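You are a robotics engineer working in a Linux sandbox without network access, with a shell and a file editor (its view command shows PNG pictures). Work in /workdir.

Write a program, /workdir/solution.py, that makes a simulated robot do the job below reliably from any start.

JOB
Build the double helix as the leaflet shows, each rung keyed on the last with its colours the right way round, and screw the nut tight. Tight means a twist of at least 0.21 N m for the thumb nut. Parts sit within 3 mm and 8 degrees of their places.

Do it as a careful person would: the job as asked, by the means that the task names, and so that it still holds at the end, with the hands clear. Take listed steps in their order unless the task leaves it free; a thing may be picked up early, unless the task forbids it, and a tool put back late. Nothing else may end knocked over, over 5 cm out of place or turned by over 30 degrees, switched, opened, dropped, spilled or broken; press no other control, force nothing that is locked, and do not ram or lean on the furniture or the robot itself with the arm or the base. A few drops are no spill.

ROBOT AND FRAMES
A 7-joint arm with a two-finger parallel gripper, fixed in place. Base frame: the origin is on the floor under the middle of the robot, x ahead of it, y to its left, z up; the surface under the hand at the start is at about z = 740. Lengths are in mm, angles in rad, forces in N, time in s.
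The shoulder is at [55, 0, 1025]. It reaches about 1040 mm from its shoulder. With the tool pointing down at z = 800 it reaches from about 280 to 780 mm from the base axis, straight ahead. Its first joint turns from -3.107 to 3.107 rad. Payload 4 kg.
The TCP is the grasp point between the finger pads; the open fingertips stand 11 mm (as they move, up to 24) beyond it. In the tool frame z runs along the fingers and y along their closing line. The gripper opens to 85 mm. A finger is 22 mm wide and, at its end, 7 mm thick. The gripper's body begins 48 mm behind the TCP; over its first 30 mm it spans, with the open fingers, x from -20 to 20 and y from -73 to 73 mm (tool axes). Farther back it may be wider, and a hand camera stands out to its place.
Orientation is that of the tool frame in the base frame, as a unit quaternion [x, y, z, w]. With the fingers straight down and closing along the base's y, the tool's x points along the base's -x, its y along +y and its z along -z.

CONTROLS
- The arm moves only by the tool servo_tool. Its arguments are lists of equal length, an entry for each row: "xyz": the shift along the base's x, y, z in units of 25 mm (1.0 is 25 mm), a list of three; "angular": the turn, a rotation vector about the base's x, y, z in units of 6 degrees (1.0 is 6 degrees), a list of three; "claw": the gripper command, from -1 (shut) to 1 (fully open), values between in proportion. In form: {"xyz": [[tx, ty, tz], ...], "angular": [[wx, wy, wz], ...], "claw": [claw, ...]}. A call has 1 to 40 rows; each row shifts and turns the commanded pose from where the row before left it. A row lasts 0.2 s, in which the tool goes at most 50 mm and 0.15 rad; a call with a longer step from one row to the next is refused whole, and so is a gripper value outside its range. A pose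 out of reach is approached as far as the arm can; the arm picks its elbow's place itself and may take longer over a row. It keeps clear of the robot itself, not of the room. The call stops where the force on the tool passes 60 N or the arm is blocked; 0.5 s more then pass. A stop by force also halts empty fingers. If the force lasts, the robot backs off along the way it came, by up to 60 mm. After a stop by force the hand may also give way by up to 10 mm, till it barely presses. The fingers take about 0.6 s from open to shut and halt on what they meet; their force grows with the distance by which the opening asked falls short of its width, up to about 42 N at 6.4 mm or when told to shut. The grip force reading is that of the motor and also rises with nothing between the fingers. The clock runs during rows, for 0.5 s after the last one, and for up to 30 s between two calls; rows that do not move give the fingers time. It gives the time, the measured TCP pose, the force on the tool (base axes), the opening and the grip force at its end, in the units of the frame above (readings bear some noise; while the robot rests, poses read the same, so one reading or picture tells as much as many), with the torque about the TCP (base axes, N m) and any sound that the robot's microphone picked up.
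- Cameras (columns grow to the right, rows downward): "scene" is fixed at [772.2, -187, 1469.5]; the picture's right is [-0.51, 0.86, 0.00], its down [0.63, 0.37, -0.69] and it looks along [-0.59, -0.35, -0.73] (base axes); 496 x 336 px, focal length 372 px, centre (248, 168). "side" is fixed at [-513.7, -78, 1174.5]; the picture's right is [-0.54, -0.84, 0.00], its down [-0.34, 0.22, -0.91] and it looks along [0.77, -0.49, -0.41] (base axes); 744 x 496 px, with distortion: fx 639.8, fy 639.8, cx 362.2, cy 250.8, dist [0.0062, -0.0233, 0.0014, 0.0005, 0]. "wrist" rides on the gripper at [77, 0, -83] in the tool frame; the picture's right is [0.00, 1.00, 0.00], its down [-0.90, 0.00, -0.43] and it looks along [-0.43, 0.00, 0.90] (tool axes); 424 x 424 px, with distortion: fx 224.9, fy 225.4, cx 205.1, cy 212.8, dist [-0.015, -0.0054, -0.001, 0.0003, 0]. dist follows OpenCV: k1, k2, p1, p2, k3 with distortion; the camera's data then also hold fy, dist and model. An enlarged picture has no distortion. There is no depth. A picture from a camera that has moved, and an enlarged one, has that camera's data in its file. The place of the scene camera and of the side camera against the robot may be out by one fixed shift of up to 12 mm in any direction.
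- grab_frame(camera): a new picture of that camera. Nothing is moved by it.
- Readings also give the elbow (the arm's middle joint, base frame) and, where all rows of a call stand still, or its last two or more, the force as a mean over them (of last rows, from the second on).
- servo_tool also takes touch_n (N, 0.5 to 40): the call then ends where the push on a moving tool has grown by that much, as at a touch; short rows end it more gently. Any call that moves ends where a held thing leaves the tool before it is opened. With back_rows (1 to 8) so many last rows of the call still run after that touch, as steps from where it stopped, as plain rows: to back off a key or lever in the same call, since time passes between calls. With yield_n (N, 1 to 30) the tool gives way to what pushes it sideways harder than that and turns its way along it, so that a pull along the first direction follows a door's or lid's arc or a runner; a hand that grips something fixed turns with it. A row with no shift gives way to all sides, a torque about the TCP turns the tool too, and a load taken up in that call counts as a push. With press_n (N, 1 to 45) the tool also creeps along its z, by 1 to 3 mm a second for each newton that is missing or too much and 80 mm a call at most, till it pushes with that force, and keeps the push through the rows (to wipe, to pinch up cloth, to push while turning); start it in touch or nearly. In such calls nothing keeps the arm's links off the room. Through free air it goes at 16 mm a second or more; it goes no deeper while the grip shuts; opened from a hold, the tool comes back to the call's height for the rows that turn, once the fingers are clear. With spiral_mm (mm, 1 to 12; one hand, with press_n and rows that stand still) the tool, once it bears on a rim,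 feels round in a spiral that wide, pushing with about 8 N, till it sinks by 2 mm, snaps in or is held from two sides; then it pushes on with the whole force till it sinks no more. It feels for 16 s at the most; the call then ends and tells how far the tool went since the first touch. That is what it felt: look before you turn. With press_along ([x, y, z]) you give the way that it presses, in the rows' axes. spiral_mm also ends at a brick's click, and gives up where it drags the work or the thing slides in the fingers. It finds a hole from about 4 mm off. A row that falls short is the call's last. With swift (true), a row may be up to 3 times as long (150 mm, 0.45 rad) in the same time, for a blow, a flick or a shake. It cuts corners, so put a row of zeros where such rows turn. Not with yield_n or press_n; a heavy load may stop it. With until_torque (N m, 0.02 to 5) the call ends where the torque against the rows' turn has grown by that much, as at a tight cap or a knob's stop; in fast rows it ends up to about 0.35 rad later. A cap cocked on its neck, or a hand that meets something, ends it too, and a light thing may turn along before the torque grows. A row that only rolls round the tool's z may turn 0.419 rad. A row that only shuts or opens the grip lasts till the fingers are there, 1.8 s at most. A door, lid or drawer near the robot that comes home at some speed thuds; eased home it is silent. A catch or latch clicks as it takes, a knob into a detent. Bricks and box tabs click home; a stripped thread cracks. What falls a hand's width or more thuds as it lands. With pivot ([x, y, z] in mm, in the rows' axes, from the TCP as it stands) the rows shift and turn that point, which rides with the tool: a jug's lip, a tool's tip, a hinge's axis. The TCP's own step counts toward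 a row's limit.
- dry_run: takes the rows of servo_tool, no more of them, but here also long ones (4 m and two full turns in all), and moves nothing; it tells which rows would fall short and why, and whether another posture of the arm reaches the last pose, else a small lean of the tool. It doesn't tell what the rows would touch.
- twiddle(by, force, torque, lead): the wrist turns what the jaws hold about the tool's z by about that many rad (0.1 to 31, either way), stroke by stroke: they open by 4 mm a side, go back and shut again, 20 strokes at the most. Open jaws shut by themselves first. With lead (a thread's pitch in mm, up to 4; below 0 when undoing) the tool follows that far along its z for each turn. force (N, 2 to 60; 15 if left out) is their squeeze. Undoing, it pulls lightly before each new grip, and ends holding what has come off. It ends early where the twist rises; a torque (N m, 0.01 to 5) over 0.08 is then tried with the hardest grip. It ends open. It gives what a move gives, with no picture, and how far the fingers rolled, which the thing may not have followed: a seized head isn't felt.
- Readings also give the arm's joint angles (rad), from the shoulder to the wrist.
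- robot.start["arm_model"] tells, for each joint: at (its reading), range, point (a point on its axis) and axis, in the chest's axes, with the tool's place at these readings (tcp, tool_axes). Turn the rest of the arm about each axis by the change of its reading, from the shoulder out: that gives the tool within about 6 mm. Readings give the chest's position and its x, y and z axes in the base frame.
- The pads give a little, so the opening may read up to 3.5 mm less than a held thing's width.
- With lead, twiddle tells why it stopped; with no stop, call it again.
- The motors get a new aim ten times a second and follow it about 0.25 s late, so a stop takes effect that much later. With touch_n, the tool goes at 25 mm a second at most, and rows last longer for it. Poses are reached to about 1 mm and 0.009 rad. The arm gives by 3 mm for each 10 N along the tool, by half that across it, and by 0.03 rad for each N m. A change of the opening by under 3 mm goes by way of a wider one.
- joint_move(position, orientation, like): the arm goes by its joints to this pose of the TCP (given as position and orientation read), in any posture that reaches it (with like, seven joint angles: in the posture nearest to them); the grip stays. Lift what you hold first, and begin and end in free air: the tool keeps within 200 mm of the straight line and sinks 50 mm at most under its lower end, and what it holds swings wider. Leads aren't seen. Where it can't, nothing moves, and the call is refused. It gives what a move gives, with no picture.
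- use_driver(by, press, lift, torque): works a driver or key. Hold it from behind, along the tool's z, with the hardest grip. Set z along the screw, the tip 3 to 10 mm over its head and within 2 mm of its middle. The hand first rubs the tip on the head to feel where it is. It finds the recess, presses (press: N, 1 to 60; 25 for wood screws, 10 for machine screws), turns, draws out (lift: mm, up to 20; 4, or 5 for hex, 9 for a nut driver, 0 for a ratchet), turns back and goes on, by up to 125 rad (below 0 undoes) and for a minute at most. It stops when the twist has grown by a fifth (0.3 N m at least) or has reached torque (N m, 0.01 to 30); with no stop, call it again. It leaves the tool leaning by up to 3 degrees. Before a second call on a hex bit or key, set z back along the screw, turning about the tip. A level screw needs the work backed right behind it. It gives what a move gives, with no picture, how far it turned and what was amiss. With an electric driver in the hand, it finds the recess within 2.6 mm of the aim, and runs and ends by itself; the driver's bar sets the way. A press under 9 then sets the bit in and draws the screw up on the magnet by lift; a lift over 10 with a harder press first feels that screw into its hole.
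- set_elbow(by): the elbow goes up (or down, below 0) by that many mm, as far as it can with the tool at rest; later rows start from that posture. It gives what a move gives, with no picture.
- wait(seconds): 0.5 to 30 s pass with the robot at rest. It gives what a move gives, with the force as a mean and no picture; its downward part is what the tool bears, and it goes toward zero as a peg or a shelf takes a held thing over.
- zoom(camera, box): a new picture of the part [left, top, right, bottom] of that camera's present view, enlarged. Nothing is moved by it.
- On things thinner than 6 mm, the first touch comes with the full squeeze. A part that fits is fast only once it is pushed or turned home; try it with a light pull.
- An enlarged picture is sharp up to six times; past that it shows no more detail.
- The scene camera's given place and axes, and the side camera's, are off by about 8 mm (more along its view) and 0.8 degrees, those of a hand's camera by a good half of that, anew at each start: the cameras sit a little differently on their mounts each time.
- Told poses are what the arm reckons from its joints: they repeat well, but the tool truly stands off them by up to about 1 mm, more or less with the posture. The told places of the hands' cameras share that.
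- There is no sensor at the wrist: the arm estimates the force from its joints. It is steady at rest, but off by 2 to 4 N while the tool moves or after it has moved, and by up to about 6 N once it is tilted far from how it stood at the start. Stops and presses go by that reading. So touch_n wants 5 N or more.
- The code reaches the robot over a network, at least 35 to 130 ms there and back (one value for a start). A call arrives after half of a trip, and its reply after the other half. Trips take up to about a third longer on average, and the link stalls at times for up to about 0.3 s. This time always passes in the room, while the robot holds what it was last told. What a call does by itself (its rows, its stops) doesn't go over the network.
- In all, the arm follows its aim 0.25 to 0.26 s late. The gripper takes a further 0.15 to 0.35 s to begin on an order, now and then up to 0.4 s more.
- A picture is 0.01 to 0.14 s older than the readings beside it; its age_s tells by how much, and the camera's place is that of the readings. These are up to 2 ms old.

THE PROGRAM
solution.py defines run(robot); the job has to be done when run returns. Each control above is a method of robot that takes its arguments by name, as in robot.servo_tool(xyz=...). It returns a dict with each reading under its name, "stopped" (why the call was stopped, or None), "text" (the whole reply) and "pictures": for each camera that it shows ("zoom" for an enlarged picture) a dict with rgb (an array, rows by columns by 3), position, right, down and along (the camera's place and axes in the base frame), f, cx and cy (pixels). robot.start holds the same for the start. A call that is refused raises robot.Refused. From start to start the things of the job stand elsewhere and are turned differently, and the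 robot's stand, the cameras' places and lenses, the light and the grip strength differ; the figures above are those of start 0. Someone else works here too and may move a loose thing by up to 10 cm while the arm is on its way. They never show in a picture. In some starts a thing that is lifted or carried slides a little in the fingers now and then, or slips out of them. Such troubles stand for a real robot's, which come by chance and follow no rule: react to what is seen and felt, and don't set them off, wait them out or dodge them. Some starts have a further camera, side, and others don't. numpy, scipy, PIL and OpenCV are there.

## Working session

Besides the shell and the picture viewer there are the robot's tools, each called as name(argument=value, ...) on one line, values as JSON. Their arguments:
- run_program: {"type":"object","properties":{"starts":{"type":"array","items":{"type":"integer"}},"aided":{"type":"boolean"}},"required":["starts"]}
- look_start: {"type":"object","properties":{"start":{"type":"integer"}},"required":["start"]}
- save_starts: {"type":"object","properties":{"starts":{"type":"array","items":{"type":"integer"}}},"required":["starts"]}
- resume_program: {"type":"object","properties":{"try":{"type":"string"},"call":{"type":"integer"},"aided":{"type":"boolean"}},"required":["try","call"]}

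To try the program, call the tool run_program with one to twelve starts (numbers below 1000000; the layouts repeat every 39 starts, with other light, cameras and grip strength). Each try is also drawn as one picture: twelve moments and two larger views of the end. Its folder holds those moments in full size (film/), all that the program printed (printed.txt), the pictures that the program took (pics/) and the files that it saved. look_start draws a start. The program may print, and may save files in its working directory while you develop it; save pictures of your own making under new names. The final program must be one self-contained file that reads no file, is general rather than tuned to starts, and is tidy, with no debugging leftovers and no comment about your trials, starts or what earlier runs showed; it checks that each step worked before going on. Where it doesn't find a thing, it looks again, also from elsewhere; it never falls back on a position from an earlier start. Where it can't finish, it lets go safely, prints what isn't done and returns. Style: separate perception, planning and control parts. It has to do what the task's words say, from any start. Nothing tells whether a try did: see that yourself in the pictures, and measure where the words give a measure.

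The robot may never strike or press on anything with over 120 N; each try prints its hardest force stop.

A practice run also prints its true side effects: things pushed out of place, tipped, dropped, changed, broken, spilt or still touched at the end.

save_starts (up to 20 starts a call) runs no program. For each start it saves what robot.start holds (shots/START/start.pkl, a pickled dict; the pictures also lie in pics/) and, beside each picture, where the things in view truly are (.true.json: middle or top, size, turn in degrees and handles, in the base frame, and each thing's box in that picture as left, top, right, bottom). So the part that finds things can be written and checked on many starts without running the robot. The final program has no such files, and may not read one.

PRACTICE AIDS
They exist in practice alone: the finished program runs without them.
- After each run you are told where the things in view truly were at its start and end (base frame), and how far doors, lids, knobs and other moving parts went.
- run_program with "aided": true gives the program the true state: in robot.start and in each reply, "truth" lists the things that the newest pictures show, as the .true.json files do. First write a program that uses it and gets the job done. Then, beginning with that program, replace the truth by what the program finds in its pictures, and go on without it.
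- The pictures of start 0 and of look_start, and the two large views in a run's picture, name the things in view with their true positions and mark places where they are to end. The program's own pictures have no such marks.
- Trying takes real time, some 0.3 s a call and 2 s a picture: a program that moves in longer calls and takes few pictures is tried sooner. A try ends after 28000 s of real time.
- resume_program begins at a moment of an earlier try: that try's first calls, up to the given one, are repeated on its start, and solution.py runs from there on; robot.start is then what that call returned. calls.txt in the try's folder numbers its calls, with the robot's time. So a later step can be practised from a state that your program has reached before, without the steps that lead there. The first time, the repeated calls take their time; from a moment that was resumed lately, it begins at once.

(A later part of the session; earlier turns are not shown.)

```bash
cd /workdir && wc -l src/*.py && cat src/0_head.py src/a_geometry.py src/b_shapes.py src/c_parts.py
```

```text
    41 src/0_head.py
    84 src/a_geometry.py
   154 src/b_shapes.py
   119 src/c_parts.py
   153 src/d_view.py
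   202 src/e_detect.py
    69 src/e_fallen.py
    25 src/f_calib.py
   198 src/f_look.py
   488 src/g_plan.py
   104 src/h_control.py
   474 src/i_job.py
  2111 total
"""Build the double helix: ten keyed rungs on the stand's rod, then the thumb nut.

A rung is held by one arm with the hand leaning away from the rod, so that it can be
carried right down to its seat. All fine positions come from fitting models of the parts
to enlarged pictures of the wrist camera, which is first calibrated on the stand.

Lengths are in mm, angles in rad, forces in N.
"""

import collections
import copy
import itertools

import cv2
import numpy as np
from scipy import ndimage
from scipy.optimize import brentq, linear_sum_assignment
from scipy.spatial import ConvexHull
from scipy.spatial.transform import Rotation

# The leaflet: the colours of one strand from the bottom up. With the label toward the
# reader it starts on the right and turns anticlockwise, seen from above.
STRAND = ("red", "green", "yellow", "blue", "blue", "red", "green", "yellow", "red", "blue")
PARTNER = {"red": "yellow", "yellow": "red", "green": "blue", "blue": "green"}
TWIST = np.radians(36)

# The kit.
TABLE_Z = 740.0
HUB_HEIGHT = 17.0
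ARM_WIDTH = 14.0
ARM_HEIGHT = 9.0
COLLAR_TOP = 26.0
KEY_HEIGHT = 4.0
ROD_TOP = 214.0
NUT_HEIGHT = 19.0
NUT_WIDTH = 31.0
NUT_SEAT = COLLAR_TOP + len(STRAND) * HUB_HEIGHT + KEY_HEIGHT
THREAD_PITCH = 1.25

EDGE_CONTRAST = 0.012       # the weakest relative change per pixel that counts as an edge
SURE = 0.5                  # the share of an outline that proves a part is there
# --------------------------------------------------------------------------
# Geometry
# --------------------------------------------------------------------------

UP = np.array([0.0, 0.0, 1.0])
DOWNWARD = np.diag([1.0, -1.0, -1.0])


def unit(v):
    v = np.asarray(v, float)
    return v / np.maximum(np.linalg.norm(v, axis=-1, keepdims=True), 1e-12)


def wrap(angle):
    return (angle + np.pi) % (2 * np.pi) - np.pi


def heading(angle):
    return np.array([np.cos(angle), np.sin(angle), 0.0])


def bearing(v):
    return float(np.arctan2(v[1], v[0]))


def turn(rotvec):
    return cv2.Rodrigues(np.asarray(rotvec, float).reshape(3, 1))[0]


def rotvec(matrix):
    return Rotation.from_matrix(matrix).as_rotvec()


class Pose:
    """A rigid placement: p is the origin, the columns of R are the axes."""

    def __init__(self, p=(0, 0, 0), R=None):
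        self.p = np.array(p, float)
        self.R = np.eye(3) if R is None else np.array(R, float)

    @staticmethod
    def flat(p, yaw):
        return Pose(p, turn(UP * yaw))

    @staticmethod
    def step(x):
        return Pose(x[:3], turn(x[3:6]))

    def __matmul__(self, other):
        return Pose(self.p + self.R @ other.p, self.R @ other.R)

    def __call__(self, points):
        return np.asarray(points, float) @ self.R.T + self.p

    def inv(self):
        return Pose(-self.R.T @ self.p, self.R.T)

    def shifted(self, v):
        return Pose(self.p + v, self.R)

    def raised(self, dz):
        return self.shifted(UP * dz)

    def gap(self, other):
        """Distance and angle to another pose."""
        return (float(np.linalg.norm(self.p - other.p)),
                float(np.linalg.norm(rotvec(self.R.T @ other.R))))

    def near(self, other, distance, angle):
        return bool(np.less(self.gap(other), (distance, angle)).all())

    @property
    def yaw(self):
        return bearing(self.R[:, 0])

    @property
    def tilt(self):
        """The angle of the z axis to the vertical, whether it points up or down."""
        return min(self.slant, np.pi - self.slant)

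    @property
    def slant(self):
        """The angle of the z axis to straight up."""
        return float(np.arccos(np.clip(self.R[2, 2], -1, 1)))
# --------------------------------------------------------------------------
# Perception: shapes and their outlines
# --------------------------------------------------------------------------

def circle(centre, radius, count, u=(1, 0, 0), v=(0, 1, 0)):
    """Points and tangents of a circle."""
    a = (np.arange(count) + 0.5)[:, None] * 2 * np.pi / count
    u, v = np.asarray(u, float), np.asarray(v, float)
    return centre + radius * (np.cos(a) * u + np.sin(a) * v), np.cos(a) * v - np.sin(a) * u


def segment(a, b, count):
    """Points and tangents of a straight edge, short of its ends."""
    a, b = np.asarray(a, float), np.asarray(b, float)
    s = (np.arange(count) + 1)[:, None] / (count + 1)
    return a + s * (b - a), np.tile(unit(b - a), (count, 1))


class Ball:
    def __init__(self, centre, radius, count=40):
        self.centre, self.radius, self.count = np.array(centre, float), radius, count

    def outline(self, eye):
        if not self.count:
            return []
        d = eye - self.centre
        k = self.radius / np.linalg.norm(d)
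        u = unit(np.cross(d, [0.31, 0.95, 0.02]))
        return [circle(self.centre + d * k * k, self.radius * np.sqrt(1 - k * k), self.count,
                       u, np.cross(unit(d), u))]

    def hides(self, points, rays, margin):
        t = np.maximum(((self.centre - points) * rays).sum(1), 0)
        return np.linalg.norm(points + t[:, None] * rays - self.centre, axis=1) < self.radius + margin


class Drum:
    """An upright cylinder on the z axis; `rims` names the heights at which it shows an edge."""

    def __init__(self, radius, low, high, rims=(), count=48, sides=0):
        self.radius, self.low, self.high = radius, low, high
        self.rims, self.count, self.sides = rims, count, sides

    def outline(self, eye):
        out = [circle(UP * z, self.radius, self.count) for z in self.rims]
        if self.sides:
            half = np.arccos(min(self.radius / max(np.hypot(eye[0], eye[1]), 1e-6), 1))
            for sign in (-1, 1):
                foot = self.radius * heading(bearing(eye) + sign * half)
                out.append(segment(foot + UP * self.low, foot + UP * self.high, self.sides))
        return out

    def hides(self, points, rays, margin):
        dz = np.where(np.abs(rays[:, 2]) < 1e-9, 1e-9, rays[:, 2])
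        ends = np.sort((np.array([self.low - margin, self.high + margin]) - points[:, 2:]) / dz[:, None], 1)
        first = np.maximum(ends[:, 0], 0)
        t = -(points[:, :2] * rays[:, :2]).sum(1) / np.maximum((rays[:, :2] ** 2).sum(1), 1e-12)
        t = np.clip(t, first, np.maximum(ends[:, 1], first))
        near = np.linalg.norm(points[:, :2] + t[:, None] * rays[:, :2], axis=1)
        return (ends[:, 1] > first) & (near < self.radius + margin)

    def distance(self, points):
        out = np.hypot(points[:, 0], points[:, 1]) - self.radius
        over = points[:, 2] - self.high
        return np.where((out > 0) & (over > 0), np.hypot(out, over), np.maximum(out, over))


class Block:
    """A convex solid between two polygons (counter-clockwise from above)."""

    def __init__(self, bottom, top, counts=None, creases=False, sides=0):
        self.bottom, self.top = np.array(bottom, float), np.array(top, float)
        self.counts, self.creases, self.sides = counts, creases, sides
        side = np.cross(np.roll(self.bottom, -1, 0) - self.bottom, self.top - self.bottom)
        lid = np.cross(self.top[1] - self.top[0], self.top[2] - self.top[1])
        self.normals = unit(np.vstack([side, lid, -lid]))
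        self.offsets = (self.normals * np.vstack([self.bottom, self.top[0], self.bottom[0]])).sum(1)

    @staticmethod
    def box(low, high, pose=None, taper=0.0, **kw):
        (x0, y0, z0), (x1, y1, z1) = low, high
        pose = pose or Pose()

        def ring(z, inset):
            return pose([[x0, y0 + inset, z], [x1, y0 + inset, z], [x1, y1 - inset, z], [x0, y1 - inset, z]])

        return Block(ring(z0, 0), ring(z1, taper), **kw)

    def outline(self, eye):
        out, n = [], len(self.top)
        facing = self.normals @ eye > self.offsets
        for i, count in enumerate(self.counts or ()):
            for loop, face in ((self.top, facing[n]), (self.bottom, facing[n + 1])):
                if count and (facing[i] != face or (self.creases and face)):
                    out.append(segment(loop[i], loop[(i + 1) % n], count))
            if self.sides and facing[i] != facing[(i - 1) % n]:
                out.append(segment(self.bottom[i], self.top[i], self.sides))
        return out

    def hides(self, points, rays, margin):
        rate = rays @ self.normals.T
        rate = np.where(np.abs(rate) < 1e-9, 1e-9, rate)
        t = (self.offsets + margin - points @ self.normals.T) / rate
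        enter = np.maximum(np.where(rate < 0, t, -np.inf).max(1), 0)
        return enter < np.where(rate > 0, t, np.inf).min(1)

    def distance(self, points):
        beyond = points @ self.normals.T - self.offsets
        square = np.allclose(self.top[:, :2], self.bottom[:, :2])
        return np.where(square & (beyond.max(1) > 0), np.linalg.norm(np.maximum(beyond, 0), axis=1), beyond.max(1))


class Cluster:
    """A body of many spheres, given as rows of centre and radius."""

    def __init__(self, spheres):
        spheres = np.array(spheres, float)
        self.centres, self.radii = spheres[:, :3], spheres[:, 3]

    def distance(self, points):
        return (np.linalg.norm(points[:, None] - self.centres, axis=2) - self.radii).min(1)

    def extent(self, directions):
        """How far the body reaches along each direction."""
        return (directions @ self.centres.T + self.radii).max(-1)


class Marks:
    """Edges without a body of their own: a bore, a label."""

    def __init__(self, *edges):
        self.edges = list(edges)

    def outline(self, eye):
        return self.edges

    def hides(self, points, rays, margin):
        return np.zeros(len(points), bool)


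def hidden_by(shapes, points, eye, margin):
    rays = unit(eye - points)
    mask = np.zeros(len(points), bool)
    for shape in shapes:
        mask |= shape.hides(points, rays, margin)
    return mask


def visible_outline(shapes, eye):
    """Points and tangents of the edges of a model that can be seen from `eye`."""
    edges = [e for shape in shapes for e in shape.outline(eye)]
    points, tangents = (np.vstack(column) for column in zip(*edges))
    seen = ~hidden_by(shapes, points, eye, -0.04)
    return points[seen], tangents[seen]
# --------------------------------------------------------------------------
# Perception: models of the parts and of the fingers
# --------------------------------------------------------------------------

WHITE_BALL = np.array([50.0, 0.0, 10.5])
PURPLE_BALL = np.array([49.5, 16.1, 19.0])
ARM_TOP = np.array([(x, y, 15.0) for x in range(16, 42, 2) for y in range(-6, 7, 2)])
HALF_TURN = Pose.flat((0, 0, 0), np.pi)
PURPLE_CORES = np.array([end(PURPLE_BALL) + offset for end in (Pose(), HALF_TURN)
                         for offset in itertools.product((-2.4, 0, 2.4), repeat=3)])


def rolled(angle):
    """A rung's turn about the middle line of its arms."""
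    return Pose.step((0, 0, WHITE_BALL[2], angle, 0, 0)) @ Pose(-UP * WHITE_BALL[2])


def key_pair(height, yaw):
    return [Block.box((5.1, -6, height), (12.3, 6, height + KEY_HEIGHT), Pose.flat((0, 0, 0), yaw + half),
                      taper=1.2, counts=(3, 4, 3, 4), creases=True) for half in (0, np.pi)]


def rung_model():
    """Origin under the middle of the hub, x along the red or green arm."""
    shapes = [Drum(14.03, 0, HUB_HEIGHT, rims=(HUB_HEIGHT,), sides=6),
              Marks(circle(UP * HUB_HEIGHT, 4.46, 24))] + key_pair(HUB_HEIGHT, TWIST)
    next_white = Pose.flat(UP * HUB_HEIGHT, TWIST)(WHITE_BALL)
    for end in (Pose(), HALF_TURN):
        shapes += [Ball(end(WHITE_BALL), 7.5), Ball(end(PURPLE_BALL), 5.77),
                   Block.box((12, -6.9, 6), (45, 6.9, 15), end, counts=(12, 0, 12, 0))]
        links = [WHITE_BALL + s * (PURPLE_BALL - WHITE_BALL) for s in (0.4, 0.55, 0.7)]
        links += [PURPLE_BALL + s * unit(next_white - PURPLE_BALL) for s in (5.5, 7.5)]
        shapes += [Ball(end(centre), 3.1, count=0) for centre in links]
    return shapes


def rung_underside():
    """The edges that a rung shows besides when it does not lie upright: the hub's lower rim and its slot."""
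    return [Marks(circle(np.zeros(3), 14.03, 40), *[segment((-12, y, 0), (12, y, 0), 8) for y in (-6.4, 6.4)])]


def stand_model():
    """Origin under the middle of the base, the label toward -y."""
    label = [(-28, -60, 16.6), (28, -60, 16.6), (28, -36, 16.6), (-28, -36, 16.6)]
    return [Drum(69.8, 1.8, 14.2, rims=(1.8, 14.2), count=96),
            Marks(*[segment(label[i], label[(i + 1) % 4], (14, 7)[i % 2]) for i in range(4)]),
            Drum(14.03, 16, COLLAR_TOP, rims=(16, COLLAR_TOP), count=32, sides=3),
            Drum(3.97, COLLAR_TOP, 198.5, rims=(198.5,), count=24, sides=50),
            Drum(3.97, 198.5, ROD_TOP - 1.7, sides=10),
            Drum(3.0, ROD_TOP - 0.5, ROD_TOP, rims=(ROD_TOP,), count=24)] + key_pair(COLLAR_TOP, 0)


def nut_model(sides=0):
    """Origin under the middle of the brass collar, x toward a corner of the knob."""
    corners = np.array([16 * heading(i * np.pi / 6) for i in range(12)])
    return [Block(corners + UP * 5, corners + UP * NUT_HEIGHT, counts=(4,) * 12, creases=True, sides=2 * sides),
            Marks(circle(UP * NUT_HEIGHT, 4.24, 32), circle(np.zeros(3), 4.24, 32)),
            Drum(11.5, 0, 5, rims=(0, 5), count=36, sides=sides)]


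def leaflet_point(across, up):
    """A point of the board; the origin is the middle of its foot, y points to the back."""
    return np.stack(np.broadcast_arrays(across, 0.5 * np.asarray(up), 0.866 * np.asarray(up)), -1).astype(float)


def leaflet_model():
    corners = leaflet_point([-210, 210, 210, -210], [0, 0, 302, 302])
    return [Marks(*[segment(corners[i - 1], corners[i], 24) for i in range(4)])]


def leaflet_body(margin):
    x, top = 210 + margin, 265 + margin
    return Block([(-x, -margin, 0), (x, -margin, 0), (x, 200, 0), (-x, 200, 0)],
                 [(-x, 153 - margin, top), (x, 153 - margin, top), (x, 200, top), (-x, 200, top)])


def fingertip(opening):
    """How far the fingertips stand beyond the TCP."""
    return float(np.interp(opening, (0, 15, 35, 60, 85), (24.0, 23.9, 22.6, 18.5, 11.0)))


def finger_screens(opening, margin):
    """The parts of the hand that stand in the wrist camera's picture, in the tool frame."""
    inner, tip = max(opening / 2 - margin, 0), fingertip(opening) + margin
    shapes = [Block.box((-22, -45, -100), (22 + margin, 45, -45))]
    for side in (Pose(), HALF_TURN):
        shapes += [Block.box((-11 - margin, inner, tip - 42), (11 + margin, opening / 2 + 8 + margin, tip), side),
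                   Block.box((-9, inner + 4, tip - 42), (9 + margin, opening / 2 + 14 + margin, tip - 4), side),
                   Block.box((-20, inner + 1, -80), (20 + margin, 78, tip - 36), side)]
    return shapes


RUNG, STAND, NUT, LEAFLET = rung_model(), stand_model(), nut_model(), leaflet_model()
STAND_BASE, FALLEN_RUNG, FALLEN_NUT = STAND[:3], RUNG + rung_underside(), nut_model(sides=4)


def seat(level):
    """Where the rung of that level belongs on the stand, x along the strand's own arm."""
    return Pose.flat(UP * (COLLAR_TOP + level * HUB_HEIGHT), level * TWIST)


def strand_end(level, colour):
    """The place on the stand of that level's arm of that colour."""
    return seat(level) if colour == STRAND[level] else seat(level) @ HALF_TURN


def stand_patches(levels):
    """(colour, points) of the coloured faces that show how the stand is turned: its label and its top rungs."""
    patches = [("orange", np.array([(x, y, 16.6) for x in range(-27, 28, 3) for y in range(-59, -36, 3)]))]
    for level in range(max(levels - 3, 0), levels):
        patches += [(colour, strand_end(level, colour)(ARM_TOP)) for colour in (STRAND[level], PARTNER[STRAND[level]])]
    return patches


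def helix_screens(stand, levels):
    """The rungs that are already on the stand, as things that hide its edges."""
    solid = [Drum(15.5, 0, HUB_HEIGHT + KEY_HEIGHT + 1), Block.box((-59, -9, 2), (59, 9, 19))]
    solid += [Ball(end(PURPLE_BALL), 11, count=0) for end in (Pose(), HALF_TURN)]
    return [(solid, stand @ seat(level)) for level in range(levels)]
```

```bash
cd /workdir && cat src/g_plan.py
```

```text
# --------------------------------------------------------------------------
# Planning: grips, reach, clearance and routes
# --------------------------------------------------------------------------

LEAN = np.radians(20)       # keeps the hand's body off the rod down to the lowest seat
RUNG_OPENING = 30.0
NUT_OPENING = 48.0
LETTING_GO = 7.0            # how far the fingers open where they are close to the table
HOVER = 55.0                # height over a grip from which the hand looks and sets out


def tool_axes(yaw, lean=0.0):
    """Fingers down and the camera toward `yaw`; the hand's body leans that way by `lean`."""
    return turn(UP * yaw) @ turn((0, lean, 0)) @ DOWNWARD


def rung_grip(lean=LEAN):
    """The tool's pose on a rung's +x arm, between the hub and the purple ball."""
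    axes = tool_axes(0, lean)
    tips = np.array([28 - 9 * lean, 0, 2.5 + 11 * abs(np.sin(lean))])
    return Pose(tips - fingertip(ARM_WIDTH) * axes[:, 2], axes)


def nut_grip(yaw, lean=0.0):
    """The tool's pose on the nut, with the pads' middle line through the middle of the knob."""
    axes = tool_axes(yaw, lean)
    beyond = (9.0 - 11 * abs(np.sin(lean))) / np.cos(lean)
    return Pose(UP * 12 - (fingertip(NUT_WIDTH) - beyond) * axes[:, 2], axes)


class Reach:
    """What the arm can do with its elbow up."""

    def __init__(self, start):
        model = start["arm_model"]
        chest = Pose(start["chest position"], np.array(start["chest axes"]).T)
        joints = chest(model["point"])
        self.shoulder = np.array([*joints[0, :2], joints[1, 2]])
        self.upper, self.fore, self.hand = (
            np.linalg.norm(a - b) for a, b in ((joints[3], joints[1]), (joints[5], joints[3]),
                                               (chest(model["tcp"]), joints[5])))
        self.longest = self.upper + self.fore

    def wrist(self, pose):
        return pose.p - self.hand * pose.R[:, 2] - self.shoulder

    def posture(self, pose):
        """Shoulder to wrist distance, the wrist's bend (all of it, and the part along the arm) and its roll."""
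        wrist = self.wrist(pose)
        span = np.linalg.norm(wrist)
        corner = np.arccos(np.clip((span ** 2 + self.fore ** 2 - self.upper ** 2) / (2 * span * self.fore), -1, 1))
        pitch = np.arcsin(wrist[2] / span) - corner
        out = heading(bearing(wrist))
        forearm = out * np.cos(pitch) + UP * np.sin(pitch)
        axis = np.cross(forearm, pose.R[:, 2])
        roll = np.arctan2(axis @ pose.R[:, 0], -axis @ pose.R[:, 1])
        return span, np.arccos(forearm @ pose.R[:, 2]), axis @ np.cross(UP, out), roll

    def strain(self, pose):
        """Zero in comfort, rising toward the joints' ends, infinite beyond them."""
        span, bend, forward, roll = self.posture(pose)
        margins = np.array([(self.longest - 7 - span) / 40, (span - 275) / 50, (1.95 - bend) / 0.15,
                            (forward - 0.1) / 0.25])
        if margins.min() < 0:
            return np.inf
        return float((np.maximum(1 - margins, 0) ** 2).sum() + 0.7 * max(abs(roll) - 2.9, 0) / 0.25)

    def within(self, pose):
        """The pose, moved toward or away from the shoulder until the arm has some room left."""
        wrist = self.wrist(pose)
        radius = np.hypot(wrist[0], wrist[1])
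        near, far = (np.sqrt(max(span ** 2 - wrist[2] ** 2, 200.0 ** 2)) for span in (285, self.longest - 14))

        def at(r):
            return pose.shifted(heading(bearing(wrist)) * (r - radius))

        def overbent(r):
            return self.posture(at(r))[1] - 1.88

        best = np.clip(radius, near, far)
        return at(brentq(overbent, near, best, xtol=0.5) if overbent(near) < 0 < overbent(best) else best)

    def swing(self, a, roll, b):
        """The turn about the vertical from a to b that keeps the last joint (now at `roll`) in its range."""
        here, there = bearing(self.wrist(a)), bearing(self.wrist(b))
        target = self.posture(b)[3]
        return (wrap(there - here) + target + wrap(b.yaw - there - target)
                - roll - wrap(a.yaw - here - roll))


def hand_body(opening, load=None):
    """Spheres that enclose the hand and its load, in the tool frame."""
    half, tip = opening / 2, fingertip(opening)
    spheres = [(0, 0, z, 42) for z in (-115, -150, -190, -230)] + [(0, 0, -300, 55)]
    spheres += [(-38, 0, -92, 20), (-38, 0, -112, 20), (79, 0, -93, 24), (52, 0, -115, 14)]
    for s in (-1, 1):
        spheres += [(x, s * (half + 4), z, 7) for x in (-5, 5) for z in (tip - 6, tip - 16, tip - 26)]
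        spheres += [(x, s * (half + y), tip - z, 11) for x in (-8, 8) for y, z in ((8, 37), (21, 47), (29, 62))]
        spheres += [(0, s * (43 + 0.25 * half), -62, 22), (0, s * 20, -72, 28), (58, s * 25, -150, 28)]
    if load is not None:
        spheres += [(*load((x, 0, 12)), 16) for x in (-50, -25, 0, 25, 50)]
    return Cluster(spheres)


def rung_body():
    spheres = [(*(11 * heading(i * np.pi / 6) + UP * z), 3) for i in range(12) for z in (3, 14)]
    for end in (Pose(), HALF_TURN):
        spheres += [(*end((x, 0, 10.5)), 7.5) for x in (6, 20, 30, 40, 50)]
        spheres += [(*end(PURPLE_BALL), 6), (*end((46, 21.5, 22)), 3.5), (*end(8.5 * heading(TWIST) + UP * 16), 5)]
    return Cluster(spheres)


RUNG_BODY, RUNG_BOX = rung_body(), Block.box((-58, -22, 0), (58, 22, 25))
NUT_BODY = Cluster([(*(r * heading(i * np.pi / 6) + UP * z), 3) for i in range(12) for r, z in ((8.5, 3), (13, 8), (13, 16))]
                   + [(0, 0, 9.5, 9.5)])
LEAFLET_BODY = leaflet_body(5)


class Thing:
    """A loose part: the nut, or a rung, whose kind is the colour of its +x arm.

    A part counts as fallen unless it lies upright and flat on the table.
    """

    def __init__(self, kind, pose, fallen=False):
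        self.kind, self.pose, self.fallen = kind, pose, fallen
        if kind == "nut":
            self.name, self.ends, self.model = "nut", ["nut"], FALLEN_NUT if fallen else NUT
            self.body, self.bounds, self.spine, self.opening = NUT_BODY, NUT_BODY, [(0, 0, 10)], NUT_OPENING
        else:
            self.name, self.ends = f"{kind} and {PARTNER[kind]} rung", [kind, PARTNER[kind]]
            self.model, self.body, self.bounds = FALLEN_RUNG if fallen else RUNG, RUNG_BODY, RUNG_BOX
            self.spine, self.opening = [(x, 0, 10) for x in range(-44, 45, 22)], RUNG_OPENING

    @property
    def middle(self):
        return self.pose(UP * 10)

    def by_arm(self, kind):
        """The part's pose with x along the arm of that colour."""
        return self.pose if kind == self.kind else self.pose @ HALF_TURN

    def width(self, load):
        """What the fingers open by when the part lies in them like that."""
        return NUT_WIDTH if self.kind == "nut" else ARM_WIDTH if abs(load.R[1, 1]) > 0.7 else ARM_HEIGHT


def grown(hull, points):
    """The convex hull, on the table, of a hull and further points."""
    return ConvexHull([p[:2] for p in points] + ([] if hull is None else list(hull.points[hull.vertices])))


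def outside(hull, points):
    """How far points lie outside a hull."""
    return (points[:, :2] @ hull.equations[:, :2].T + hull.equations[:, 2]).max(1)


class Scene:
    """What is known of the table."""

    def __init__(self):
        self.table = TABLE_Z
        self.stand = None
        self.levels = 0
        self.leaflet = None
        self.things = []
        self.spread = None
        self.ground = None

    def missing(self):
        """Whether a part that is still needed has not been seen."""
        kinds = [t.kind for t in self.things]
        return "nut" not in kinds or any(
            sum(k in pair for k in kinds) < sum(c in pair for c in STRAND[self.levels:]) for pair in PARTNER.items())

    def correct(self, place, things):
        """Let what was found at a closer look take the place of what was thought to be there."""
        self.things = things + [old for old in self.things if np.linalg.norm((old.middle - place)[:2]) > 10 and all(
            np.linalg.norm(old.middle - new.middle) > 15 for new in things)]

    def mark_ground(self, robot_at):
        """The job's things outline the part of the table that is theirs; with the robot, the room to move in."""
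        self.spread = grown(self.spread, [t.pose.p for t in self.things] + [self.stand(70 * heading(a)) for a in range(6)])
        board = [] if self.leaflet is None else list(self.leaflet(leaflet_point([-210, 210], 150)))
        self.ground = grown(self.spread, [robot_at] + board)

    def obstacles(self, without=(), exact=False):
        """(solid, pose) of the things on the table: their true shapes, or else generous bounds."""
        solids = [(t.body if exact else t.bounds, t.pose) for t in self.things if t not in without]
        if self.leaflet is not None:
            solids.append((LEAFLET_BODY, self.leaflet))
        if self.stand is not None and "stand" not in without:
            solids += [(drum, self.stand) for drum in (Drum(70, 0, 16.3), Drum(15, 0, 35), Drum(5, 0, ROD_TOP + NUT_HEIGHT))]
            if exact:
                solids += [(RUNG_BODY, self.stand @ seat(level)) for level in range(self.levels)]
            elif self.levels:
                solids.append((Drum(59, 0, seat(self.levels).p[2] + 9), self.stand))
        return solids

    def clearance(self, poses, opening, load=None, without=(), exact=False):
        """The least gap between the hand, at each of the poses, and the table with the things on it."""
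        body = hand_body(opening, load)
        points, radii = np.vstack([pose(body.centres) for pose in poses]), np.tile(body.radii, len(poses))
        heights = points[:, 2] - radii - self.table
        gaps = np.full(len(points), 200.0) if "table" in without else heights
        for solid, place in self.obstacles(without, exact):
            gaps = np.minimum(gaps, solid.distance(place.inv()(points)) - radii)
        if self.ground is not None:
            gaps = np.where(heights < 270, np.minimum(gaps, 150 - outside(self.ground, points) - radii), gaps)
        return gaps.reshape(len(poses), -1).min(1)


def pose_cost(scene, reach, poses, opening, without=()):
    """How awkward it is to hold these poses: infinite if one is out of reach or touches something."""
    strain = max(reach.strain(pose) for pose in poses)
    if not np.isfinite(strain):
        return np.inf
    gap = scene.clearance(poses, opening, without=(*without, "table")).min()
    return strain + 2 * max(1 - gap / 25, 0) ** 2 if gap > 4 else np.inf


def route(scene, reach, a, roll, b, opening, load=None, without=()):
    """Legs of poses from a to b: up, round the shoulder as low as is clear, and down. None if there is no way."""
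    swing = reach.swing(a, roll, b)
    polar = [(np.linalg.norm(v[:2]), bearing(v)) for v in (a.p - reach.shoulder, b.p - reach.shoulder)]
    arc = wrap(polar[1][1] - polar[0][1])
    level_a, level_b = turn(-UP * a.yaw) @ a.R, turn(-UP * b.yaw) @ b.R
    lean = rotvec(level_b @ level_a.T)
    count = int(max(np.linalg.norm(b.p - a.p) / 20, abs(swing) / 0.1, np.linalg.norm(lean) / 0.1)) + 2

    def across(s, floor, inward):
        radius = polar[0][0] + s * (polar[1][0] - polar[0][0]) - inward * np.sin(np.pi * s)
        p = reach.shoulder + radius * heading(polar[0][1] + s * arc)
        climb = min(1.4 * s, 1) if b.p[2] > a.p[2] else max(1.4 * s - 0.4, 0)
        p[2] = max(floor, a.p[2] + climb * (b.p[2] - a.p[2]))
        return reach.within(Pose(p, turn(UP * (a.yaw + s * swing)) @ turn(s * lean) @ level_a))

    def column(pose, floor):
        rise = floor - pose.p[2]
        return [reach.within(pose.raised(dz)) for dz in np.linspace(0, rise, int(rise / 20) + 2)[1:]] if rise > 0 else []

    ends = scene.clearance([a, b], opening, load, without)
    lowest, best = min(a.p[2], b.p[2]), (-10, None)
    for floor in np.arange(lowest, max(lowest, scene.table + 350) + 1, 30):
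        for inward in (0, 70, 140, -70):
            legs = [column(a, floor), [across(s, floor, inward) for s in np.linspace(0, 1, count)[1:]],
                    column(b, floor)[-2::-1] + [b]]
            poses = [pose for leg in legs for pose in leg]
            away = np.array([[sum(np.multiply(pose.gap(end), (1, 100))) for end in (a, b)] for pose in poses])
            wanted = np.minimum((ends - 6 + 0.1 * away).min(1), 22)
            spare = (scene.clearance(poses, opening, load, without) - wanted).min()
            if spare >= 0:
                return legs
            best = max(best, (spare, legs), key=lambda way: way[0])
    return best[1]


# --------------------------------------------------------------------------
# Planning: which part next, and by which end
# --------------------------------------------------------------------------

RUNG_GRIP = rung_grip()
LOOK = 45.0                 # height of a held part over the rod's tip when the stand is measured
DETOUR = 6.0                # the cost of putting a part down and taking it anew

Way = collections.namedtuple("Way", "cost kind grip opening")   # kind: the end that is held; grip: the tool's pose


def pick_cost(scene, reach, thing, grip, opening=None):
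    return pose_cost(scene, reach, [grip, reach.within(grip.raised(HOVER))], opening or thing.opening, (thing,))


def ways_to_take(reach, thing, colour):
    """Ways to take a part that lies upright; one that does not suit the rod costs a detour."""
    if thing.kind == "nut":
        grips = [(lean, thing.pose @ nut_grip(flat, lean))
                 for flat in np.radians(np.arange(15, 360, 30)) for lean in (0, -0.2, -0.4, -0.55)]
        return [Way(0.1 * abs(reach.posture(grip)[3]) + (DETOUR - lean) * (lean < 0), "nut", grip, NUT_OPENING)
                for lean, grip in grips]
    return [Way(0, colour, thing.by_arm(colour) @ RUNG_GRIP, RUNG_OPENING)] + [
        Way(DETOUR + abs(lean - LEAN) + 0.5 * k, kind, thing.by_arm(kind) @ rung_grip(lean) @ roll, RUNG_OPENING)
        for kind in thing.ends for lean in (LEAN, 0, -LEAN) for k, roll in enumerate((Pose(), HALF_TURN))]


def short_of(thing, grip, distance):
    """A pose on the hand's way to a grip: from above, or along the fingers for a fallen part."""
    return grip.shifted(distance * (-grip.R[:, 2] if thing.fallen else UP))


def awkward_cost(scene, reach, thing, grip, opening):
    """The cost of a grip that may come very close to the table and to other things."""
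    poses = [short_of(thing, grip, d) for d in (0, 12, 30)] + [reach.within(short_of(thing, grip, HOVER))]
    gap = scene.clearance(poses, opening, without=(thing,), exact=True).min()
    return max(reach.strain(pose) for pose in poses) + max(1 - gap / 6, 0) if gap > 0 else np.inf


def awkward_ways(thing):
    """Ways to take a fallen or hemmed-in part from any side; the cheapest lets it be set down the most upright."""
    if thing.kind == "nut":
        holds = [Pose(UP * 12, tool_axes(flat, lean)) @ Pose(UP * (5 - fingertip(NUT_WIDTH)))
                 for flat in np.radians(np.arange(15, 180, 30)) for lean in np.radians(np.arange(0, 360, 15))]
    else:
        holds = [rung_grip(lean) for lean in (LEAN, 0, -LEAN)]
        holds += [rolled(np.pi) @ rung_grip(lean) for lean in (0, LEAN, 0.7, 0.85, 1.0)]
        holds += [rolled(side * np.pi / 2) @ rung_grip(lean).shifted((2, 0, 3))
                  for side, lean in ((-1, 0), (1, 0), (1, LEAN), (1, 0.7))]
    ways = []
    for kind, hold, roll, shallow in itertools.product(thing.ends, holds, (Pose(), HALF_TURN), (0, 2.5, 5)):
        hold = hold @ roll @ Pose(-UP * shallow)
        grip, load = thing.by_arm(kind) @ hold, hold.inv()
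        if grip.R[2, 2] < -0.45 and abs(grip.R[2, 1]) < 0.75:
            cost = 1.5 * DETOUR + 4 * set_down(thing, load).slant + 0.5 * grip.tilt + 0.04 * shallow ** 2
            ways += [Way(cost + 0.5 * k, kind, grip, thing.width(load) + room) for k, room in enumerate((14, 6))]
    return ways


def set_down(part, load):
    """The pose over a spot in which to let a held part go: as upright as it gets before the hand meets the table.

    From there it drops onto its underside, or at least onto the next side on the way to it.
    """
    leans, sides = (a.ravel() for a in np.meshgrid(np.radians(np.arange(0, 66, 3)), np.radians(np.arange(0, 360, 15))))
    downs = np.vstack([-load.R[:, 2], np.c_[np.sin(leans) * np.cos(sides), np.sin(leans) * np.sin(sides), np.cos(leans)]])
    ups = -downs @ load.R
    depths = part.body.extent(-ups)
    drops = np.maximum(hand_body(part.width(load) + LETTING_GO).extent(downs) - downs @ load.p - depths, 0)
    slants = np.arccos(np.clip(ups[:, 2], -1, 1))
    best = np.argmin(slants + 0.02 * drops + 10 * (drops > 5) + 10 * (downs[:, 2] < 0.4))
    axes = turn(unit(np.cross(ups[best], UP)) * slants[best])
    axes = turn(-UP * bearing(axes[:, 0])) @ axes
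    return Pose(UP * (depths[best] + drops[best]) - axes[:, 2] * (10, 10, 0), axes)


def best_grip(scene, reach, thing, colour):
    """The cheapest of the ways to take a part, best by its arm of that colour; its cost is infinite if none works."""

    def cheapest(ways, cost_of):
        best = Way(np.inf, None, None, None)
        for way in sorted(ways, key=lambda way: way.cost):
            if way.cost < best.cost:
                cost = way.cost + cost_of(scene, reach, thing, way.grip, way.opening)
                best = way._replace(cost=cost) if cost < best.cost else best
        return best

    best = cheapest([] if thing.fallen else ways_to_take(reach, thing, colour), pick_cost)
    return best if best.grip is not None else cheapest(awkward_ways(thing), awkward_cost)


def fit_for_rod(part, load):
    """Whether a part lies in the fingers well enough to be carried to its place on the rod."""
    tool = load.inv()
    if part.kind == "nut":
        return load.tilt < 0.05 and np.linalg.norm(load(UP * 12)[:2]) < 1.5 and load.p[2] < 32
    x, _, z = tool(UP * 18) - RUNG_GRIP(UP * 18)
    return abs(x) < 5 and -3.5 < z < 6 and tool.tilt > LEAN - 0.06 and tool.gap(RUNG_GRIP)[1] < 0.2


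def carry_cost(scene, reach, place):
    """How awkward it is to carry a rung by its +x arm between the rod's tip and that place."""
    low = place @ RUNG_GRIP
    high = low.raised(scene.stand.p[2] + ROD_TOP + 12 - place.p[2])
    return pose_cost(scene, reach, [low, low.raised(45), high], 24, ("stand",))


def thread_cost(scene, reach, level, colour):
    return carry_cost(scene, reach, scene.stand @ strand_end(level, colour))


def work_cost(scene, reach):
    """How awkward the worst of the remaining parts is to put on, with the stand where it is."""
    bare = copy.copy(scene)
    bare.things = []
    nut = nut_grip(bearing(scene.stand.p - reach.shoulder)).shifted(scene.stand(UP * (ROD_TOP + 12)))
    return max([reach.strain(nut)] + [min(thread_cost(bare, reach, level, colour) for colour in (own, PARTNER[own]))
                                      for level, own in enumerate(STRAND) if level >= scene.levels])


def stand_is_workable(scene, reach):
    return work_cost(scene, reach) < 1.5 and reach.posture(
        nut_grip(0).shifted(scene.stand(UP * (ROD_TOP + 12))))[0] < reach.longest - 12


def stand_place(scene, reach):
    """The nearest place for the stand at which the hand can work on it, best with nothing in the way."""
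    trial, options = copy.copy(scene), []
    inward = bearing(reach.shoulder - scene.stand.p)
    for distance in range(12, 121, 12):
        for side in np.radians(np.arange(0, 360, 30)):
            margin = scene.stand.shifted((distance - 6) * heading(inward + side))
            trial.stand = margin
            if outside(scene.spread, margin.p[None])[0] < -30 and stand_is_workable(trial, reach):
                place = scene.stand.shifted(distance * heading(inward + side))
                crowd = sum(np.linalg.norm((t.pose(t.spine) - place.p)[:, :2], axis=1).min() < 92 for t in scene.things)
                options.append((crowd + distance / 20 + 0.1 * abs(wrap(side)), place))
        if options and distance >= 36:
            break
    return min(options, key=lambda option: option[0], default=(0, None))[1]


def rod_grip(scene, reach):
    """The tool's pose on the rod, above the rungs, with the fingers pointing away from the robot."""
    axes = tool_axes(bearing(scene.stand.p - reach.shoulder), -0.5)
    height = np.clip(seat(scene.levels).p[2] + 26, 185, ROD_TOP - 3)
    return Pose(scene.stand(UP * height) - 12 * axes[:, 2], axes)


def choose_rung(scene, reach):
    """The rung for the next level and the arm to carry it by, or None.

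    The rungs are shared out over all open levels, so that few have to be put down in between.
    """
    rungs = [t for t in scene.things if t.kind != "nut" and not t.fallen]
    costs, ways = np.full((len(STRAND) - scene.levels, len(rungs)), 1e4), {}
    later = copy.copy(scene)
    for i, own in enumerate(STRAND[scene.levels:]):
        later.levels = scene.levels + i
        for colour in (own, PARTNER[own]):
            threading = thread_cost(later, reach, later.levels, colour)
            for j, rung in enumerate(rungs):
                if colour not in rung.ends or np.isinf(threading):
                    continue
                if i == 0:
                    cost = 1.2 * (threading + best_grip(scene, reach, rung, colour).cost)
                else:
                    cost = threading + min(pick_cost(later, reach, rung, rung.by_arm(colour) @ RUNG_GRIP), 1.5 * DETOUR)
                if cost < costs[i, j]:
                    costs[i, j], ways[i, j] = cost, (rung, colour)
    costs[0] -= 1e4 * (costs[0] < 1e4)
    chosen = dict(zip(*linear_sum_assignment(costs)))
    return ways.get((0, chosen.get(0)))


def choose_fallen(scene, reach):
    """The fallen part that is easiest to set upright, or None."""
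    costs = {thing: best_grip(scene, reach, thing, thing.kind).cost for thing in scene.things if thing.fallen}
    return min((thing for thing in costs if np.isfinite(costs[thing])), key=costs.get, default=None)


def free_spot(scene, reach, thing, grips, near, keep_off=()):
    """A bare place for a part, close to `near`, where each of the grips (poses on the part) is possible."""
    ticks = np.arange(-500, 501, 20.0)
    places = np.array([(scene.stand.p[0] + x, scene.stand.p[1] + y, scene.table) for x in ticks for y in ticks])
    places = places[outside(scene.spread, places) < -10]
    radius = np.linalg.norm((places - reach.shoulder)[:, :2], axis=1)
    effort = np.linalg.norm(places - near, axis=1) / 300 + np.maximum(np.abs(radius - 520) - 70, 0) / 50
    solids = scene.obstacles((thing,)) + list(keep_off)
    options = []
    for yaw in np.arange(0, 2 * np.pi, np.pi / 6):
        points = (places[:, None] + Pose.flat((0, 0, 0), yaw)(thing.spine)).reshape(-1, 3)
        room = np.min([solid.distance(at.inv()(points)) for solid, at in solids], 0).reshape(len(places), -1).min(1)
        options += [(e + max(60 - r, 0) / 20, Pose.flat(p, yaw)) for e, r, p in zip(effort, room, places) if r > 32]
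    best = (np.inf, None)
    for cost, spot in sorted(options, key=lambda o: o[0]):
        if cost >= best[0]:
            break
        for grip in grips:
            cost += pick_cost(scene, reach, thing, spot @ grip) if cost < best[0] else 0
        best = min(best, (cost, spot), key=lambda o: o[0])
    return best[1]


def viewpoints(reach, table, middle, side):
    """Poses for looking over the table: four along an arc, from that side on, then others to fall back on."""
    places = [(0.55, 490, 500, 0), (0, 430, 500, 0.4), (0, 490, 500, 0), (-0.55, 490, 500, 0),
              (-0.3, 660, 420, 0), (0.3, 660, 420, 0), (0.8, 400, 420, 0), (0.25, 380, 420, 0),
              (-0.25, 380, 420, 0), (-0.8, 400, 420, 0), (-1.15, 520, 480, 0), (1.15, 520, 480, 0)]
    return [overlook(reach, reach.shoulder * (1, 1, 0) + radius * heading(middle + side * angle) + UP * table, *how)
            for angle, radius, *how in places]


def overlook(reach, point, height, outward=0.0):
    """A pose with the camera at that height over a point of the table, looking down or by that angle outward."""
    axes = tool_axes(bearing(point - reach.shoulder), -0.35 - outward)
    return reach.within(Pose(point + UP * height - axes @ (77, 0, -83), axes))


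def inspection_poses(scene, reach, place):
    """Poses that show a place of the table from all round."""
    spot = Pose.flat((*place[:2], scene.table), bearing(place - reach.shoulder))
    return [overlook(reach, spot((ahead, aside, 0)), 400)
            for ahead, aside in ((-60, 130), (-60, -130), (90, 0), (70, -190), (70, 190))]


def calibration_poses(reach, stand):
    """Poses over the rod that show the stand from all sides."""
    out = bearing(stand.p - reach.shoulder)
    return [reach.within(Pose(stand.p + heading(out + yaw) * (30 + 20 * lean) + UP * 290, tool_axes(out + yaw, lean)))
            for yaw, lean in ((2.4, 0.35), (1.2, 0), (0, -0.25), (-1.2, 0.1), (-2.4, 0.35))]
```

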